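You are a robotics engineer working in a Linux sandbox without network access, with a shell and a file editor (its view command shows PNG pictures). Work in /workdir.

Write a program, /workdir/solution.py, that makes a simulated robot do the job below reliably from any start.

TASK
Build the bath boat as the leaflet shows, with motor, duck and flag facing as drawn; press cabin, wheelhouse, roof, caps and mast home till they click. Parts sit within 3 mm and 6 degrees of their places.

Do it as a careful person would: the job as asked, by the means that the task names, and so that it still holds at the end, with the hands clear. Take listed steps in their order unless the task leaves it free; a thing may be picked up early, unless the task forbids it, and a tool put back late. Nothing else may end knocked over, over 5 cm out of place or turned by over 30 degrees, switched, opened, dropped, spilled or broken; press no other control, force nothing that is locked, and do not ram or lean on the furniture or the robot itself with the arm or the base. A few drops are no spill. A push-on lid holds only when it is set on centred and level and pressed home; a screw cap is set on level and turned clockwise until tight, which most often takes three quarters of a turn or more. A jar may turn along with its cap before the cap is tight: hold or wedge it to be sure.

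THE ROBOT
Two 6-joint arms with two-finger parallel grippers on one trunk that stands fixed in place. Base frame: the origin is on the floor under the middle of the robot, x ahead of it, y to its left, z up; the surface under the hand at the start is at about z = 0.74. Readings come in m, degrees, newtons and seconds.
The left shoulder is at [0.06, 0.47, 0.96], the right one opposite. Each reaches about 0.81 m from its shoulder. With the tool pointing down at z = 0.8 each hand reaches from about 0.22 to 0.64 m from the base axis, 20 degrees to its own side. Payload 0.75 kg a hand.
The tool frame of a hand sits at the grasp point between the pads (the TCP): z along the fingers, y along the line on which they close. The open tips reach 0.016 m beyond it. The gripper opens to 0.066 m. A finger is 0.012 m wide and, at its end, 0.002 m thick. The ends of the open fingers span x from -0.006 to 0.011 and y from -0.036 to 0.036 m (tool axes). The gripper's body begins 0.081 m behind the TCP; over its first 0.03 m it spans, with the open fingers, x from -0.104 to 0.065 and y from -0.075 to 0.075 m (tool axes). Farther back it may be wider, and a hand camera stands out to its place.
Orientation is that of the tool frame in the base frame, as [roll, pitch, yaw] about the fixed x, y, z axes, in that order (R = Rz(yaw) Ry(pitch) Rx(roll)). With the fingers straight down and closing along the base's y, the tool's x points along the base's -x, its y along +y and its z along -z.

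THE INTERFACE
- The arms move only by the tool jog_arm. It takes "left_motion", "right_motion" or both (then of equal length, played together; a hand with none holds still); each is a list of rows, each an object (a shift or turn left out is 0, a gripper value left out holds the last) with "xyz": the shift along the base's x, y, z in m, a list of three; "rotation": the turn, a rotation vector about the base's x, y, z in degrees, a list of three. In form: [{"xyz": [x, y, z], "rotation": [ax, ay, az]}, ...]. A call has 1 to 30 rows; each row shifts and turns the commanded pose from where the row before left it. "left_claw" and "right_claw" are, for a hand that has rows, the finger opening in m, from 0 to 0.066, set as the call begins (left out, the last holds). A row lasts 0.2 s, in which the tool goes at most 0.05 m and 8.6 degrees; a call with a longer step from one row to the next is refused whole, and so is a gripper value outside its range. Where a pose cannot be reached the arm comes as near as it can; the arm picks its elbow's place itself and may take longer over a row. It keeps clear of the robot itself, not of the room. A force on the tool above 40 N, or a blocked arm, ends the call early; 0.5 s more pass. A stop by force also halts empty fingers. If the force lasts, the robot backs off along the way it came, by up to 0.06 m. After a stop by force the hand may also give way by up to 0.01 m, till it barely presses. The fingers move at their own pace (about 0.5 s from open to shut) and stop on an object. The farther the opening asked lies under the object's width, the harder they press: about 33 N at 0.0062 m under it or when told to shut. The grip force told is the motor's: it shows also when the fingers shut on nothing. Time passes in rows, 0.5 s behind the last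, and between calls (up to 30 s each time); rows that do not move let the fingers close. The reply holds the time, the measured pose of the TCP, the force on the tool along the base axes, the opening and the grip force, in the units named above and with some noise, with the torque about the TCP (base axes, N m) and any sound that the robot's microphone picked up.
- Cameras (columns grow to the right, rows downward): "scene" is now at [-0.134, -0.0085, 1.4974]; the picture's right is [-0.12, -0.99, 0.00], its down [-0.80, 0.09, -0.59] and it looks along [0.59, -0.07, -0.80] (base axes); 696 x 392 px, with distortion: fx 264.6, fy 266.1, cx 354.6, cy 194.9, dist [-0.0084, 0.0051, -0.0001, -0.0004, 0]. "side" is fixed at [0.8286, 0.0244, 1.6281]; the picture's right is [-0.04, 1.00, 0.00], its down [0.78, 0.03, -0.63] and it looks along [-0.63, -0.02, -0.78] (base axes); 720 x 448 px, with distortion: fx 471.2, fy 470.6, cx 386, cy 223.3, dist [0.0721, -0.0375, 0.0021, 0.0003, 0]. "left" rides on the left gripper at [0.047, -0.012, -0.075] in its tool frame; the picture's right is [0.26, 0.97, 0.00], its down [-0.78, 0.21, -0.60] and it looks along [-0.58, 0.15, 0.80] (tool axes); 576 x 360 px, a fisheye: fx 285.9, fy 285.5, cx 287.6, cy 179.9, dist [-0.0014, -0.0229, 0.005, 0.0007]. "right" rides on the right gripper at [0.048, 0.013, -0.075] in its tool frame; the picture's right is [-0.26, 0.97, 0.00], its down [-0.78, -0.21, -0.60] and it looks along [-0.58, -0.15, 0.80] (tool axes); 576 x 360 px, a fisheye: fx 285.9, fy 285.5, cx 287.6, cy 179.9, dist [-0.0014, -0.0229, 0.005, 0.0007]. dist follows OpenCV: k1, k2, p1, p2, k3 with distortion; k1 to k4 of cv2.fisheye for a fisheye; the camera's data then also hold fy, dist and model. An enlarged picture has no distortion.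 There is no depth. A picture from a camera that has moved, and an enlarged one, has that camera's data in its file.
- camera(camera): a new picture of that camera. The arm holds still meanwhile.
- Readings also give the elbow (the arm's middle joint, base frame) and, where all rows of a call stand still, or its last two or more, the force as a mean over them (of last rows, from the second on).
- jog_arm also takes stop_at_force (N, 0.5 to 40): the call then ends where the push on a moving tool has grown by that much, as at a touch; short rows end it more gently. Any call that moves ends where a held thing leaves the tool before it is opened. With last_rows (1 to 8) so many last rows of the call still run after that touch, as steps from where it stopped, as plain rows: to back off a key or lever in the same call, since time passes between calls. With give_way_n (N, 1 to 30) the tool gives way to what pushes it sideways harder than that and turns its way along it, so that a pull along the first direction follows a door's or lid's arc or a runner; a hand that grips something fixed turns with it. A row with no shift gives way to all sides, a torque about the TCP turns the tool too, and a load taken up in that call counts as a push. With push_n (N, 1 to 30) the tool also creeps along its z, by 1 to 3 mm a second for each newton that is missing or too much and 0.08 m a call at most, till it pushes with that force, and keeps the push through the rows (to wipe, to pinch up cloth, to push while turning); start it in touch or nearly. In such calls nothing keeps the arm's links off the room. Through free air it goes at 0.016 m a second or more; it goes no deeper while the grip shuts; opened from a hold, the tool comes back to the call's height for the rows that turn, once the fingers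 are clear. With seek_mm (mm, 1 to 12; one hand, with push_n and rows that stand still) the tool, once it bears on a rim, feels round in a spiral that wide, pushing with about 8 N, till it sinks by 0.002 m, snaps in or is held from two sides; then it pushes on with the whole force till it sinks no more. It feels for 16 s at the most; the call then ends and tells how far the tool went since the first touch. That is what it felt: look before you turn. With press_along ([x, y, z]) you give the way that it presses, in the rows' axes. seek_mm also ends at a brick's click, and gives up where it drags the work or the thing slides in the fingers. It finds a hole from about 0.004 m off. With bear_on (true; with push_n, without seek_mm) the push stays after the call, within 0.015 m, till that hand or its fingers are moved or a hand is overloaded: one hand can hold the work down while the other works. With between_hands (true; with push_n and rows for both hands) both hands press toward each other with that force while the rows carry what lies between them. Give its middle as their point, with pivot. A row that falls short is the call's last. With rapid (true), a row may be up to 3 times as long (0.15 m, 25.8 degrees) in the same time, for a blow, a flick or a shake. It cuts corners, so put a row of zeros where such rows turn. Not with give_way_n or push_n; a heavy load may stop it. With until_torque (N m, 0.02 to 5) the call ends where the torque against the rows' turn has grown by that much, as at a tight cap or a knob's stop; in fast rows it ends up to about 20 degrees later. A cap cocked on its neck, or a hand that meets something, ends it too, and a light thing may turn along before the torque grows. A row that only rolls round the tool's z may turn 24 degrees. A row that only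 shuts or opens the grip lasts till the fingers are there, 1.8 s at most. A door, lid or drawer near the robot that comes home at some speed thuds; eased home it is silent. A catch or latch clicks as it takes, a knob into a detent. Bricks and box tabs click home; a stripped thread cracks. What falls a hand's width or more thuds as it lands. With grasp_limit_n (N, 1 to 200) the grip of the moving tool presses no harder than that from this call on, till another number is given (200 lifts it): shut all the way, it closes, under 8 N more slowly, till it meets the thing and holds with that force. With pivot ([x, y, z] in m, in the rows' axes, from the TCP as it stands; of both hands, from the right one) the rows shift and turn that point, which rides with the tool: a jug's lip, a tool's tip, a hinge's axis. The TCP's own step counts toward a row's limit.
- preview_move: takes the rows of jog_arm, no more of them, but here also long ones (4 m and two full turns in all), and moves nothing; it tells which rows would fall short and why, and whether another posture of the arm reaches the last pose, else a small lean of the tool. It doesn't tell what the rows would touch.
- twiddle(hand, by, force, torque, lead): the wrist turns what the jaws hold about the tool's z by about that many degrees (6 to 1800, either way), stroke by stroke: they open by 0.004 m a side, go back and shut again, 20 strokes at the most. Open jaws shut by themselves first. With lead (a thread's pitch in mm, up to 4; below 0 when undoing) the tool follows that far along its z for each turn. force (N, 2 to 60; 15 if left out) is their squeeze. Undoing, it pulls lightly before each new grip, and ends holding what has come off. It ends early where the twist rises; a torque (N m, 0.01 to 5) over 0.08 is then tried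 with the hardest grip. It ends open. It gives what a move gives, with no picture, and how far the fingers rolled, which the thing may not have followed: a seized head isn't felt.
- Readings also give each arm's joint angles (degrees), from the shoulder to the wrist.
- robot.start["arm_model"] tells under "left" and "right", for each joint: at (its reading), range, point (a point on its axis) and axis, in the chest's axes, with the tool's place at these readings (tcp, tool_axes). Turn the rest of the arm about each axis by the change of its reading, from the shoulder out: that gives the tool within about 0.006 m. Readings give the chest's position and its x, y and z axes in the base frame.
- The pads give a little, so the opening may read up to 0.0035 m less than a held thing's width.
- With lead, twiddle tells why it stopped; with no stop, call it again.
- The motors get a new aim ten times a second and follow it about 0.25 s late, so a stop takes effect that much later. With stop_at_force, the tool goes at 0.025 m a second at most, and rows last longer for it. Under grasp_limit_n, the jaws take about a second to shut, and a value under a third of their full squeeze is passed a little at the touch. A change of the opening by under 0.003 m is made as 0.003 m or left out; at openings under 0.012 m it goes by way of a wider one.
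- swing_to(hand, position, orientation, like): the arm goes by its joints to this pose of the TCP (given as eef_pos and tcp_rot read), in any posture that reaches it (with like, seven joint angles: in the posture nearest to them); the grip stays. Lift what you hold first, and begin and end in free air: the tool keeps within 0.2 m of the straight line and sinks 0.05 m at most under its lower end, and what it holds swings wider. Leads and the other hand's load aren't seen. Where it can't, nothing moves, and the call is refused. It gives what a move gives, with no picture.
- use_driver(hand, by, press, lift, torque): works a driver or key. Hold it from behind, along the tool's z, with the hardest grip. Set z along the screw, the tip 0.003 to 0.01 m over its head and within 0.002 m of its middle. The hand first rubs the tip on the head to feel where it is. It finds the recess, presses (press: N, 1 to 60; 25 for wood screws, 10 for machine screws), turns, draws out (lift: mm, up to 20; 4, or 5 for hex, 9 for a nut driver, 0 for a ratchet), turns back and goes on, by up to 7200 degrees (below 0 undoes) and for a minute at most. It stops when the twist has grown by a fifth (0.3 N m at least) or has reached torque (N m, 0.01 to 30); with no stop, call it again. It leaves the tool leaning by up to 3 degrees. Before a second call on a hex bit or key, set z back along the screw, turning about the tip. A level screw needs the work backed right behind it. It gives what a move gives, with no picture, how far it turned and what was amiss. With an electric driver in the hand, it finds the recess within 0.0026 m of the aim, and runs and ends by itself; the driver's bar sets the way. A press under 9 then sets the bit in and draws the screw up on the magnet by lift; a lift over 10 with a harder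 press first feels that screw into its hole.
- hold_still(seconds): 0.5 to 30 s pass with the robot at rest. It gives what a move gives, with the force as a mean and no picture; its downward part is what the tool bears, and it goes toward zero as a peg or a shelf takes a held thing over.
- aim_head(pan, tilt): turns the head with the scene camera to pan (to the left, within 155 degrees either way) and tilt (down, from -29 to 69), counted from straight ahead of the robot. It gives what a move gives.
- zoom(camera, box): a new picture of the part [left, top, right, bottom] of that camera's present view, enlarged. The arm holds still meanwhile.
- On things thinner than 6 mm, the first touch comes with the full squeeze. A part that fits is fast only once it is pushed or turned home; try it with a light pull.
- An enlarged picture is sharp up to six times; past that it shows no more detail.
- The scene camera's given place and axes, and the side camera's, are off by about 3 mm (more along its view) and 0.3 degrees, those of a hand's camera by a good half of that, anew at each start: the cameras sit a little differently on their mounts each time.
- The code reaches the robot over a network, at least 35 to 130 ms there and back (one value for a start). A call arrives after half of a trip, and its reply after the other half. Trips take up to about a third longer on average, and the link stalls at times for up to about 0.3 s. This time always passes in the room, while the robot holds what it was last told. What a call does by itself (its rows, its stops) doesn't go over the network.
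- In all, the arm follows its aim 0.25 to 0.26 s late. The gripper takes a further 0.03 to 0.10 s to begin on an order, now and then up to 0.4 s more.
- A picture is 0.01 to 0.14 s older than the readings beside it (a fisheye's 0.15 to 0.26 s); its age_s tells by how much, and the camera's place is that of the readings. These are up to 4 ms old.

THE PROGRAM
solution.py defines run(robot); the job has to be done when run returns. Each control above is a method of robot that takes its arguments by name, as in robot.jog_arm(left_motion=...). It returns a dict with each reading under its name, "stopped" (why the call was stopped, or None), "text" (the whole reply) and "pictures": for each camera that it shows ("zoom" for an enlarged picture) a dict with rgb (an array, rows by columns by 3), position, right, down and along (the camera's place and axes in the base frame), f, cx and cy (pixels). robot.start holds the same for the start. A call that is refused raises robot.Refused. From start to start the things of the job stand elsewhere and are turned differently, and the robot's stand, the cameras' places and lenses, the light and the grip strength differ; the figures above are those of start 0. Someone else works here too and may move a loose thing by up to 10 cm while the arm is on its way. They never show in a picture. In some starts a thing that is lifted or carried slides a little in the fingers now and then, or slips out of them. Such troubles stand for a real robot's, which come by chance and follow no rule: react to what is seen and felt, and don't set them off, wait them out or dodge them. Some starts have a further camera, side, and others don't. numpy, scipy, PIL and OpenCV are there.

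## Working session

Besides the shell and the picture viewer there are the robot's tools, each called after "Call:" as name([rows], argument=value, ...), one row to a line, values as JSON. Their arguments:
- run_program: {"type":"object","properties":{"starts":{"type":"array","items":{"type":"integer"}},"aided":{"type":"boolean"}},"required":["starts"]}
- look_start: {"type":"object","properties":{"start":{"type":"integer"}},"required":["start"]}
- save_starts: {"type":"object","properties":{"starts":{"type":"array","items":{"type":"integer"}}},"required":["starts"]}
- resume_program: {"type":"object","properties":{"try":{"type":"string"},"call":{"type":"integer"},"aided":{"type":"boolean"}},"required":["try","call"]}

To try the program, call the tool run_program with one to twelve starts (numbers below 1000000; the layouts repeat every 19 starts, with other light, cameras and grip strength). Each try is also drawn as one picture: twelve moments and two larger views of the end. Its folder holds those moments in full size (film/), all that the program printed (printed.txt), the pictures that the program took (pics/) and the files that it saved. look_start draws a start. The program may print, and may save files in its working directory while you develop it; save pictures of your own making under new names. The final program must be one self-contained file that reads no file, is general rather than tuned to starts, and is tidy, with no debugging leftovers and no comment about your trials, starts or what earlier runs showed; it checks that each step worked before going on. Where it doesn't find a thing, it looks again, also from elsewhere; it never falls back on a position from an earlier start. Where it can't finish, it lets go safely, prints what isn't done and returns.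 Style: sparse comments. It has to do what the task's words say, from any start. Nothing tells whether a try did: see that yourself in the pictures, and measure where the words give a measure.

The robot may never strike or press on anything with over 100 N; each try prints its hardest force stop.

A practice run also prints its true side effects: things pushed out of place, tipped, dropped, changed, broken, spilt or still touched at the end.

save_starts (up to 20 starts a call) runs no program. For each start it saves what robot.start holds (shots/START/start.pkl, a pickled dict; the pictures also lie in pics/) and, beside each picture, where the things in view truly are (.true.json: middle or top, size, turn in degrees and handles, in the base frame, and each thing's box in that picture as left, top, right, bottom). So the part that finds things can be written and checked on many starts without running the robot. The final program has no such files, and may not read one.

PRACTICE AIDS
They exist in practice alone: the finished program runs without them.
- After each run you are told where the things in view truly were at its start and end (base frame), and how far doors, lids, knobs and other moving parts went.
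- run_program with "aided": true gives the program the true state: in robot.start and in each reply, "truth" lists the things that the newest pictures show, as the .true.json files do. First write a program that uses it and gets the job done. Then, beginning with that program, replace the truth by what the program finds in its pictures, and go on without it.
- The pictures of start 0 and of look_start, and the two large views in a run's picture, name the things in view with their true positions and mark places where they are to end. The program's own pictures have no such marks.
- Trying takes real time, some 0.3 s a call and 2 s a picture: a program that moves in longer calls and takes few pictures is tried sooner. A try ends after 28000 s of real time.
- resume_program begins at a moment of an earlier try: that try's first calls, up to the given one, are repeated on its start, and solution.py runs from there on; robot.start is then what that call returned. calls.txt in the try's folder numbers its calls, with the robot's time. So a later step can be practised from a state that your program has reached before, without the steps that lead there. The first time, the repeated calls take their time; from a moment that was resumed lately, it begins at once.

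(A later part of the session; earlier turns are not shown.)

View /tmp/m.png

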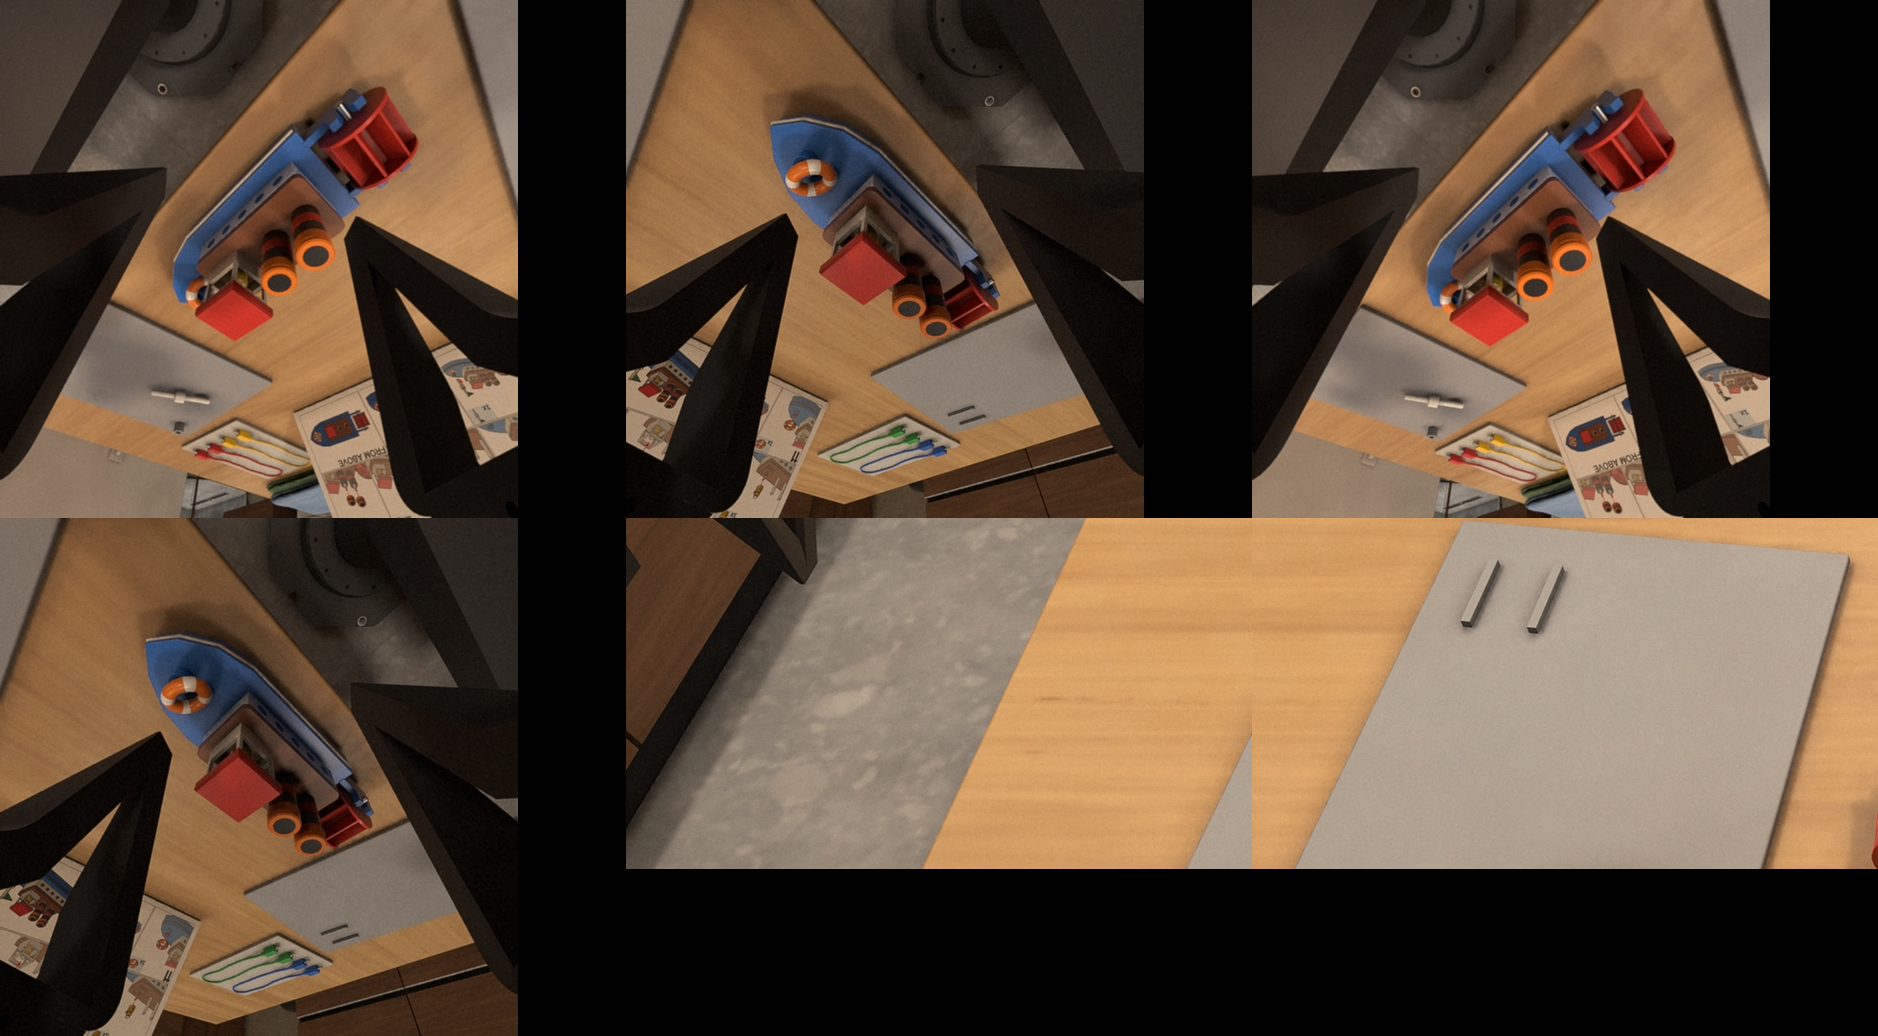

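```bash
cd /workdir; cat src/e_fit.py; sed -n 95,141p src/l_belief.py; grep -n "class Kind" -A16 src/c_parts.py; grep -n "def best_shift" -A32 src/d_view.py
```

```text
def edge_candidates(view, uv, across, reach, colours=None, keep=4):
    """The likeliest edges along each point's normal: their offsets in pixels and their weights."""
    steps = np.arange(-reach - 3, reach + 4, dtype=float)
    line = uv[:, None] + across[:, None] * steps[:, None]
    side = across[:, None, ::-1] * [1.3, -1.3]
    a, b = view.sample(view.smooth, line + side), view.sample(view.smooth, line - side)
    profile = (a + b + view.sample(view.smooth, line)) / 3
    rise = np.linalg.norm(profile[:, 2:] - profile[:, :-2], axis=2) / 2
    drift = np.linalg.norm((a - b)[:, 1:-1], axis=2) / 2.6
    before, here, after = rise[:, 1:-3], rise[:, 2:-2], rise[:, 3:-1]
    floor = 2.2 * view.noise() + 0.5
    weight = here ** 2 / (here ** 2 + floor ** 2) * (here / (here + 6)) ** 0.5
    weight *= (here ** 2 / (here ** 2 + drift[:, 2:-2] ** 2 + 1e-6)) ** 4
    weight *= (here >= before) & (here > after) & view.holds(line[:, 3:-3], 1)
    if colours is not None:
        weight *= colour_agreement(view, line, colours)
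    offset = steps[3:-3] + 0.5 * (before - after) / np.minimum(before - 2 * here + after, -1e-6)
    best = np.argsort(-weight, 1)[:, :keep]
    weight = np.take_along_axis(weight, best, 1)
    return np.where(weight > 0, np.take_along_axis(offset, best, 1), 0), weight


def sensitivity(view, P, uv, z, across, pivot):
    """Pixels along each normal per shift and turn of the bodies about the pivot."""
    n = np.c_[across, -(across * (uv - view.centre)).sum(1) / view.f] * (view.f / z)[:, None]
    n = n @ view.T[:3, :3].T
    return np.c_[n, np.cross(P - pivot, n)]


def best_shift(view, bodies, others, reach):
    """The shift in the picture, within reach pixels, at which edges and paints suit these bodies best.

    Returns its score and the bodies turned about the camera to lie there."""
    drawing = Drawing(view, bodies + others, len(bodies), 70)
    outline = drawing.outline(90)
    if len(outline.P) < 15:
        return -9.0, bodies
    _, uv, _, across = outline.locate(view)
    spots, paints = drawing.inside(70)
    steps = np.arange(-reach, reach + 1)

    def around(image, uv):
        x, y = (np.clip(np.round(uv[:, k, None]).astype(int) + steps, 0, view.size[k] - 1) for k in (0, 1))
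        return image.take(y[:, :, None] * view.size[0] + x[:, None, :])

    doubled = (across[:, 0] - 1j * across[:, 1]) ** 2
    score = np.einsum("nyx,n->yx", around(view.grain(), uv), doubled.astype(np.complex64)).real / len(uv)
    score += PAINT_WEIGHT * colour_odds().take(around(view.bins(), spots) + paints[:, None, None] * BINS ** 3).mean(0)
    y, x = np.unravel_index(score.argmax(), score.shape)
    M = about(view.T[:3, 3] / MM, align(view.ray(uv.mean(0)), view.ray(uv.mean(0) + steps[[x, y]])))
    return float(score.max()), [(s, M @ T) for s, T in bodies]


class Fit:
    """Moves a group of bodies, as one, until their outline lies on the picture's edges.

    doubt is how far off they may be: a covariance of three shifts and three turns about the first one's middle."""

    def __init__(self, view, bodies, doubt, others=(), reach=8, guess=None, count=300):
        self.start, self.others = bodies, list(others)
        self.pivot = middle(*bodies[0])
        self.prior = np.linalg.inv(doubt)
        self.change, self.information = np.zeros(6), np.zeros((6, 6))
        self.edges, self.paint, self.length = 0.0, -4.0, 0
        if guess is not None:
            shape, T = bodies[0]
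            self.change = np.r_[middle(shape, guess) - self.pivot, gap(T, guess)[3:]]
        rounds = [(view.reduced(k), 5, count // 2) for k in (8, 4, 4, 2) if reach > 3.5 * k]
        rounds += [(view, r, count) for r in (6, 3)[reach < 5:]]
        if all(self.step(*r) for r in rounds):
            spots, paints = self.drawing.inside(1500)
            self.paint = float(colour_odds()[paints, colour_bin(view.smooth[spots[:, 1], spots[:, 0]])].mean())

    @property
    def score(self):
        return self.edges + PAINT_WEIGHT * self.paint

    @property
    def bodies(self):
        M = pose(self.pivot + self.change[:3], rot(self.change[3:])) @ pose(-self.pivot)
        return [(s, M @ T) for s, T in self.start]

    @property
    def T(self):
        return self.bodies[0][1]

    def step(self, view, reach, count):
        self.drawing = Drawing(view, self.bodies + self.others, len(self.start), 130 if reach > 4 else 260)
        self.outline = o = self.drawing.outline(count)
        self.length = len(o.P)
        if self.length < 12:
            self.edges = 0.0
            return False
        P, uv, z, across = o.locate(view)
        offset, weight = edge_candidates(view, uv, across, reach, o.colours)
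        J = sensitivity(view, P, uv, z, across, self.pivot + self.change[:3])
        trust = np.where(o.alone.all(1), 1.0, 0.5) * min(1.0, 60 / len(P))
        x = np.zeros(6)
        for blur in np.geomspace(reach * 0.55, max(0.6, reach * 0.13), 9):
            near = weight * np.exp(-0.5 * ((offset - (J @ x)[:, None]) / blur) ** 2)
            total = near.sum(1) + 1e-9
            target = (near * offset).sum(1) / total
            w = trust * total / (total + 0.12) / blur ** 2
            self.information = J.T @ (J * w[:, None])
            x = np.linalg.solve(self.information + self.prior, J.T @ (w * target) - self.prior @ self.change)
        self.change = np.r_[self.change[:3] + x[:3], rotvec(rot(x[3:]) @ rot(self.change[3:]))]
        self.J, self.weights, self.residual = J, w, target - J @ x
        matched = (weight * np.exp(-0.5 * ((offset - (J @ x)[:, None]) / 0.9) ** 2)).max(1)
        plain = np.where(o.colours[:, 0] == o.colours[:, 1], 0.5, 1.0) * trust
        self.edges = float(matched @ plain / plain.sum())
        return True
        super().__init__(belief, np.eye(4), JOINT_DOUBT, base)

    def read(self, q):
        self.loosen(np.eye(6) * (0.035 * DEG) ** 2 * norm(q - self.q) / (30 * DEG))
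        self.q = q
        self.local = self.kin.forward(q + self.offsets)

    def own_jacobian(self):
        _, axes, points = self.kin.chain(self.q + self.offsets)
        axes, points = axes @ self.parent.T[:3, :3].T, apply(self.parent.T, points)
        return np.vstack([np.cross(points, axes).T, axes.T])

    def correct(self, error):
        self.offsets = self.offsets + error
        self.local = self.kin.forward(self.q + self.offsets)

    def at(self, q):
        return self.parent.T @ self.kin.forward(q + self.offsets)

    def joints_for(self, T):
        return self.kin.solve(inv(self.parent.T) @ T) - self.offsets


class Thing(Frame):
    """known: it is where it is believed to be. placed: it has been seen at all. sure: no twin pose is likelier."""

    def __init__(self, belief, kind):
        super().__init__(belief, np.eye(4), np.eye(6), pivot=kind.shape.middle)
        self.kind, self.shape, self.name = kind, kind.shape, kind.name
        self.known = self.placed = self.sure = self.doubted = self.rested = self.built = self.snapped = False
        self.wrong, self.facing, self.missed = [], 0.0, False

    def rides_on(self, other):
        return self.parent is other or (isinstance(self.parent, Thing) and self.parent.rides_on(other))

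    def loosen(self, doubt):
        axis = self.local[:3, 2] * (self.kind.folds == 24)
        keep = block_diag(np.eye(3), np.eye(3) - np.outer(axis, axis))
        super().loosen(keep @ doubt @ keep)

    @property
    def body(self):
        return self.shape, self.T

    @property
    def middle(self):
        return middle(self.shape, self.T)
204:class Kind:
205-    """rests: how it can lie, best way first. folds: turns about z in which it looks the same, and in which it fits.
206-
207-    twins: turns after which it looks nearly the same."""
208-
209-    def __init__(self, name, shape, paint, grips=(), rests=((0, 0),), folds=(1, 1), flips=False, twins=()):
210-        self.name, self.shape, self.paint, self.grips = name, shape.done(), paint, grips
211-        self.rests = [tipped(*rest) for rest in rests]
212-        self.folds, self.twins, self.rolls = folds[0], twins, len(grips) >= 12
213-        self.fits = [pose(R=rz(2 * math.pi * k / folds[1])) for k in range(folds[1])]
214-        if flips:
215-            self.fits += [S @ about(self.shape.middle / MM, rx(math.pi)) for S in self.fits]
216-
217-
218-def spins(*degrees):
219-    return [pose(R=rz(a * DEG)) for a in degrees]
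220-
```

```bash
cd /workdir; cat src/d_view.py; cat dev.py | head -40
```

```text
# ---------------------------------------------------------------- seeing

def spread(counts):
    """For runs of these lengths: which run each item is in, and its place in that run."""
    run = np.repeat(np.arange(len(counts)), counts)
    return run, np.arange(len(run)) - np.repeat(np.cumsum(counts) - counts, counts)


class View:
    """An undistorted picture, and the pose of its camera (x right, y down, z ahead)."""

    def __init__(self, picture, T=None, gain=None):
        self.rgb = np.asarray(picture["rgb"])
        self.f = float(picture["f"])
        self.centre = np.array([picture["cx"], picture["cy"]], float) - 0.5
        self.size = np.array(self.rgb.shape[1::-1])
        self.T = camera_pose(picture) if T is None else T
        self.gain = gain or exposure_gain(self.rgb)
        self.smooth = cv2.GaussianBlur(self.rgb.astype(np.float32), (0, 0), 0.8) * self.gain
        self.cache = {}

    def reduced(self, k):
        k = 2 ** (round(2 * math.log2(max(1, k))) / 2)
        if k > 1 and k not in self.cache:
            cx, cy = (self.centre + 0.5) / k
            rgb = cv2.resize(self.rgb, None, fx=1 / k, fy=1 / k, interpolation=cv2.INTER_AREA)
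            self.cache[k] = View(dict(rgb=rgb, f=self.f / k, cx=cx, cy=cy), self.T, self.gain)
        view = self.cache.get(k, self)
        view.T = self.T
        return view

    def bins(self):
        if "bins" not in self.cache:
            self.cache["bins"] = colour_bin(self.smooth)
        return self.cache["bins"]

    def project(self, P):
        P = (P - self.T[:3, 3]) @ self.T[:3, :3]
        return P[..., :2] / np.maximum(P[..., 2:], 1e-3) * self.f + self.centre, P[..., 2]

    def ray(self, uv):
        d = (np.asarray(uv, float) - self.centre) / self.f
        return np.concatenate([d, np.ones_like(d[..., :1])], -1) @ self.T[:3, :3].T

    def on_plane(self, uv, z):
        d = self.ray(uv)
        return self.T[:3, 3] + d * ((z - self.T[2, 3]) / np.minimum(d[..., 2:], -1e-3))

    def holds(self, uv, border=0):
        return np.all((uv >= border) & (uv <= self.size - 1 - border), axis=-1)

    def cropped(self, A, B):
        """Lines from A to B, cut down to what lies within the picture."""
        corners = self.ray(rect(0, self.size[0], 0, self.size[1]))
        walls = np.cross(corners, np.roll(corners, -1, 0))
        a, b = ((P - self.T[:3, 3]) @ walls.T for P in (A, B))
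        crossing = a / np.where(a == b, 1e-12, a - b)
        enter, leave = np.where(a < 0, crossing, 0).max(1), np.where(b < 0, crossing, 1).min(1)
        shown = (enter < leave) & ~((a < 0) & (b < 0)).any(1)
        return [A + (t * shown)[:, None] * (B - A) for t in (enter, leave)]

    def sample(self, image, uv):
        return cv2.remap(image, uv.astype(np.float32), None, cv2.INTER_LINEAR,
                         borderMode=cv2.BORDER_REPLICATE)

    def grain(self):
        """Edge direction at each pixel as a doubled angle, fading out where the edge is faint."""
        if "grain" not in self.cache:
            gx, gy = (cv2.Sobel(self.smooth, cv2.CV_32F, *d, scale=1 / 8) for d in ((1, 0), (0, 1)))
            terms = np.dstack([(gx * gx - gy * gy).sum(2), 2 * (gx * gy).sum(2), (gx * gx + gy * gy).sum(2)])
            terms = cv2.GaussianBlur(terms, (0, 0), 0.7)
            self.cache["grain"] = (terms[..., 0] + 1j * terms[..., 1]) / (terms[..., 2] + 6 * self.noise() ** 2 + 36)
        return self.cache["grain"]

    def noise(self):
        if "noise" not in self.cache:
            rows = self.smooth[::max(1, self.size[1] // 40)]
            step = np.linalg.norm(rows[:, 2:] - rows[:, :-2], axis=2) / 2
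            self.cache["noise"] = max(0.3, float(np.percentile(step, 40)))
        return self.cache["noise"]


def camera_pose(picture):
    axes = np.array([picture["right"], picture["down"], picture["along"]]).T
    return pose(picture["position"], Rotation.from_matrix(axes).as_matrix())


def stitched(tiles):
    """One picture from enlargements of the same camera's view."""
    f = np.mean([t["f"] for t in tiles])
    spans = [(np.array([[0, 0], t["rgb"].shape[1::-1]]) - [t["cx"], t["cy"]]) * f / t["f"] for t in tiles]
    corner = np.floor(np.min(spans, (0, 1)))
    rgb = np.zeros((*np.ceil(np.max(spans, (0, 1)) - corner).astype(int)[::-1], 3), np.uint8)
    for tile, span in zip(tiles, spans):
        (x0, y0), (x1, y1) = np.round(span - corner).astype(int)
        k = tile["f"] / f
        start = (corner + [x0, y0] + 0.5) * k + [tile["cx"], tile["cy"]] - 0.5
        rgb[y0:y1, x0:x1] = cv2.warpAffine(tile["rgb"], np.c_[np.eye(2) * k, start], (x1 - x0, y1 - y0), None,
                                           cv2.INTER_CUBIC | cv2.WARP_INVERSE_MAP, cv2.BORDER_REPLICATE)
    return dict(tiles[0], rgb=rgb, f=f, cx=-corner[0], cy=-corner[1])


class Drawing:
    """What a view would show of these (shape, pose) bodies, round the first `own` of them."""

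    def __init__(self, view, bodies, own=1, limit=300):
        self.view, self.bodies, self.own = view, bodies, own
        self.seen = [view.project(apply(T, s.points)) for s, T in bodies]
        self.front = [s.normals @ apply(inv(T), view.T[:3, 3]) > s.offsets + 1e-7 for s, T in bodies]
        uv = np.vstack([uv for uv, _ in self.seen[:own]])
        self.corner = np.clip(np.floor(uv.min(0)) - 6, 0, view.size - 2)
        extent = np.clip(np.ceil(uv.max(0)) + 6, self.corner + 2, view.size) - self.corner
        self.scale = min(2.0, limit / math.sqrt(extent.prod()))
        self.w, self.h = (extent * self.scale).astype(int) + 1
        parts = []
        for k, ((s, _), (uv, z), front) in enumerate(zip(bodies, self.seen, self.front)):
            faces = np.flatnonzero(front & (z[s.quads].min(1) > 0.004))
            parts.append(((uv[s.quads[faces]] - self.corner) * self.scale, 1 / z[s.quads[faces]],
                          np.full(len(faces), k), s.patches[faces] + 1000 * k, s.colours[faces]))
        uv, near, body, patch, colour = (np.concatenate(p) for p in zip(*parts))
        self.face, self.near = self.rasterise(uv, near)
        self.body, self.patch, self.colour = (np.r_[a, -1] for a in (body, patch, colour))

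    def rasterise(self, uv, near):
        x, y = uv[..., 0], uv[..., 1]
        ax, ay, an = (v[:, 2] - v[:, 0] for v in (x, y, near))
        bx, by, bn = (v[:, 3] - v[:, 1] for v in (x, y, near))
        det = ax * by - ay * bx
        top = np.clip(np.ceil(y.min(1)), 0, self.h).astype(int)
        rows = np.clip(np.floor(y.max(1)) + 1, 0, self.h).astype(int) - top
        f, row = spread(np.where((np.abs(det) > 1e-6) & (x.max(1) >= 0) & (x.min(1) < self.w), rows, 0))
        row = row + top[f]
        x0, y0, x1, y1 = x[f], y[f], np.roll(x, -1, 1)[f], np.roll(y, -1, 1)[f]
        t = (row[:, None] - y0) / np.where(y1 == y0, 1e-12, y1 - y0)
        cut, crosses = x0 + t * (x1 - x0), (t >= 0) & (t <= 1)
        left = np.clip(np.ceil(np.where(crosses, cut, 1e9).min(1)), 0, self.w).astype(int)
        right = np.clip(np.floor(np.where(crosses, cut, -1e9).max(1)) + 1, 0, self.w).astype(int)
        per_x, per_y = (an * by - ay * bn)[f] / det[f], (ax * bn - an * bx)[f] / det[f]
        start = near[f, 0] + per_x * (left - x0[:, 0]) + per_y * (row - y0[:, 0])
        span, i = spread(np.maximum(right - left, 0))
        keys = (((start[span] + per_x[span] * i) * 1e6).astype(np.int64) << 16) + (f + 1)[span]
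        depth = np.zeros(self.h * self.w, np.int64)
        np.maximum.at(depth, (row * self.w + left)[span] + i, keys)
        depth = depth.reshape(self.h, self.w)
        return (depth & 0xFFFF) - 1, (depth >> 16) / 1e6

    def at(self, uv):
        x, y = np.moveaxis(np.round((uv - self.corner) * self.scale).astype(int), -1, 0)
        x, y = np.clip(x, 0, self.w - 1), np.clip(y, 0, self.h - 1)
        return self.face[y, x], 1 / np.maximum(self.near[y, x], 1e-3)

    def inside(self, count):
        """Evenly spread pixels of the own bodies, and their paints."""
        body = self.body[self.face]
        y, x = np.nonzero((body >= 0) & (body < self.own))
        pick = (np.arange(min(count, len(x))) * (0.618034 if len(x) > count else 1 / max(1, len(x))) % 1 * len(x)).astype(int)
        uv = np.c_[x[pick], y[pick]] / self.scale + self.corner
        return np.minimum(np.round(uv).astype(int), self.view.size - 1), self.colour[self.face[y[pick], x[pick]]]

    def outline(self, count=400):
        """Evenly spaced points on the visible creases and contours."""
        found = []
        for (s, T), front, k in zip(self.bodies, self.front, range(self.own)):
            a, b, f, g = s.edges.T
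            e = np.flatnonzero((s.creased & (front[f] | front[g])) | (front[f] != front[g]))
            found.append((apply(T, s.points[a[e]]), apply(T, s.points[b[e]]), np.full(len(e), k),
                          s.patches[s.edges[e, 2:]] + 1000 * k))
        A, B, body, beside = (np.concatenate(p) for p in zip(*found))
        A, B = self.view.cropped(A, B)
        (start, near), (end, far) = self.view.project(A), self.view.project(B)
        run = end - start
        lengths = np.linalg.norm(run, axis=1)
        ends = np.cumsum(lengths)
        marks = np.arange(0.3, lengths.sum(), max(1.0, lengths.sum() / (5 * count)))
        e = np.searchsorted(ends, marks)
        t = 1 - (ends[e] - marks) / lengths[e]
        P = A[e] + (t * near[e] / (t * near[e] + (1 - t) * far[e]))[:, None] * (B[e] - A[e])
        uv, z = self.view.project(P)
        across = run[e][:, ::-1] * [1, -1] / lengths[e, None]
        pixel = max(1.0, 1 / self.scale)
        face, depth = self.at(uv[:, None] + across[:, None] * (pixel * np.array([-1.1, 1.1, -3.5, 3.5]))[:, None])
        slack = 0.0002 + 3 * pixel * z / self.view.f
        patch, behind = self.patch[face[:, :2]], (depth[:, :2] - z[:, None]) / slack[:, None]
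        mine = (patch[:, :, None] == beside[e, None]).any(2) & (np.abs(behind) < 1 + 0.004 / slack[:, None])
        ok = self.view.holds(uv, 3) & (patch[:, 0] != patch[:, 1]) & (mine | (behind > -1.5)).all(1)
        ok &= (mine | ((np.abs(behind) < 1) & (self.body[face[:, :2]] == body[e, None]))).any(1)
        ok &= ((self.colour[face] != HAND) | (self.body[face] < self.own)).all(1)
        keep = np.flatnonzero(ok)
        keep = keep[np.linspace(0, len(keep) - 1, min(count, len(keep))).astype(int)]
        e = e[keep]
        return Outline(P[keep], unit(B[e] - A[e]), self.colour[face[keep, 2:]], body[e],
                       patch[keep] == self.patch[face[keep, 2:]])


class Outline:
    def __init__(self, P, along, colours, body, alone):
        self.P, self.along, self.colours, self.body, self.alone = P, along, colours, body, alone

    def locate(self, view):
        uv, z = view.project(self.P)
        run = unit(view.project(self.P + 1e-4 * self.along)[0] - uv)
        return self.P, uv, z, run[:, ::-1] * [1, -1]

import os,sys,pickle,time,json,glob
from PIL import Image
for _f in sorted(glob.glob('/workdir/src/*.py')): exec(compile(open(_f).read(),_f,'exec'))
from mont import mont
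np.set_printoptions(precision=2,suppress=True,linewidth=200)
def overlay(view,outs,size=420,pad=12,box=None,cols=((0,255,255),(255,0,255),(0,255,0),(255,255,0)),r=6):
    uvs=[view.project(o.P)[0] if hasattr(o,'P') else o for o in outs]
    al=np.vstack(uvs)
    if len(al)==0: al=np.array([[0,0],view.size])
    lo,hi=(al.min(0)-pad,al.max(0)+pad) if box is None else (np.array(box[:2]),np.array(box[2:]))
    c=(lo+hi)/2;a=(hi-lo).max()/2;s=size/(2*a)
    im=cv2.warpAffine(view.rgb,np.array([[s,0,-s*(c[0]-a)],[0,s,-s*(c[1]-a)]]),(size,size),flags=cv2.INTER_CUBIC)
    for k,uv in enumerate(uvs):
        for p in (uv-(c-a))*s:
            cv2.circle(im,(int(p[0]*16),int(p[1]*16)),r,cols[k%len(cols)],-1,cv2.LINE_AA,4)
    return im
def label(im,t):
    im=np.ascontiguousarray(im)
    cv2.putText(im,t,(3,13),0,0.45,(0,0,0),3);cv2.putText(im,t,(3,13),0,0.45,(255,255,255),1);return im
KINDS={'toy boat hull':HULL,'clockwork motor':MOTOR,'ballast weight':BALLAST,'paddle wheel':WHEEL,'boat cabin':CABIN,'upper deck':DECK,'duck captain':DUCK,'wheelhouse':WHEELHOUSE,'wheelhouse roof':ROOF,'boat funnel':FUNNEL,'funnel cap':CAP,'toy life ring':RING,'flag mast':MAST,'boat parts board':BOARDS[0],'boat trim board':BOARDS[1]}
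```

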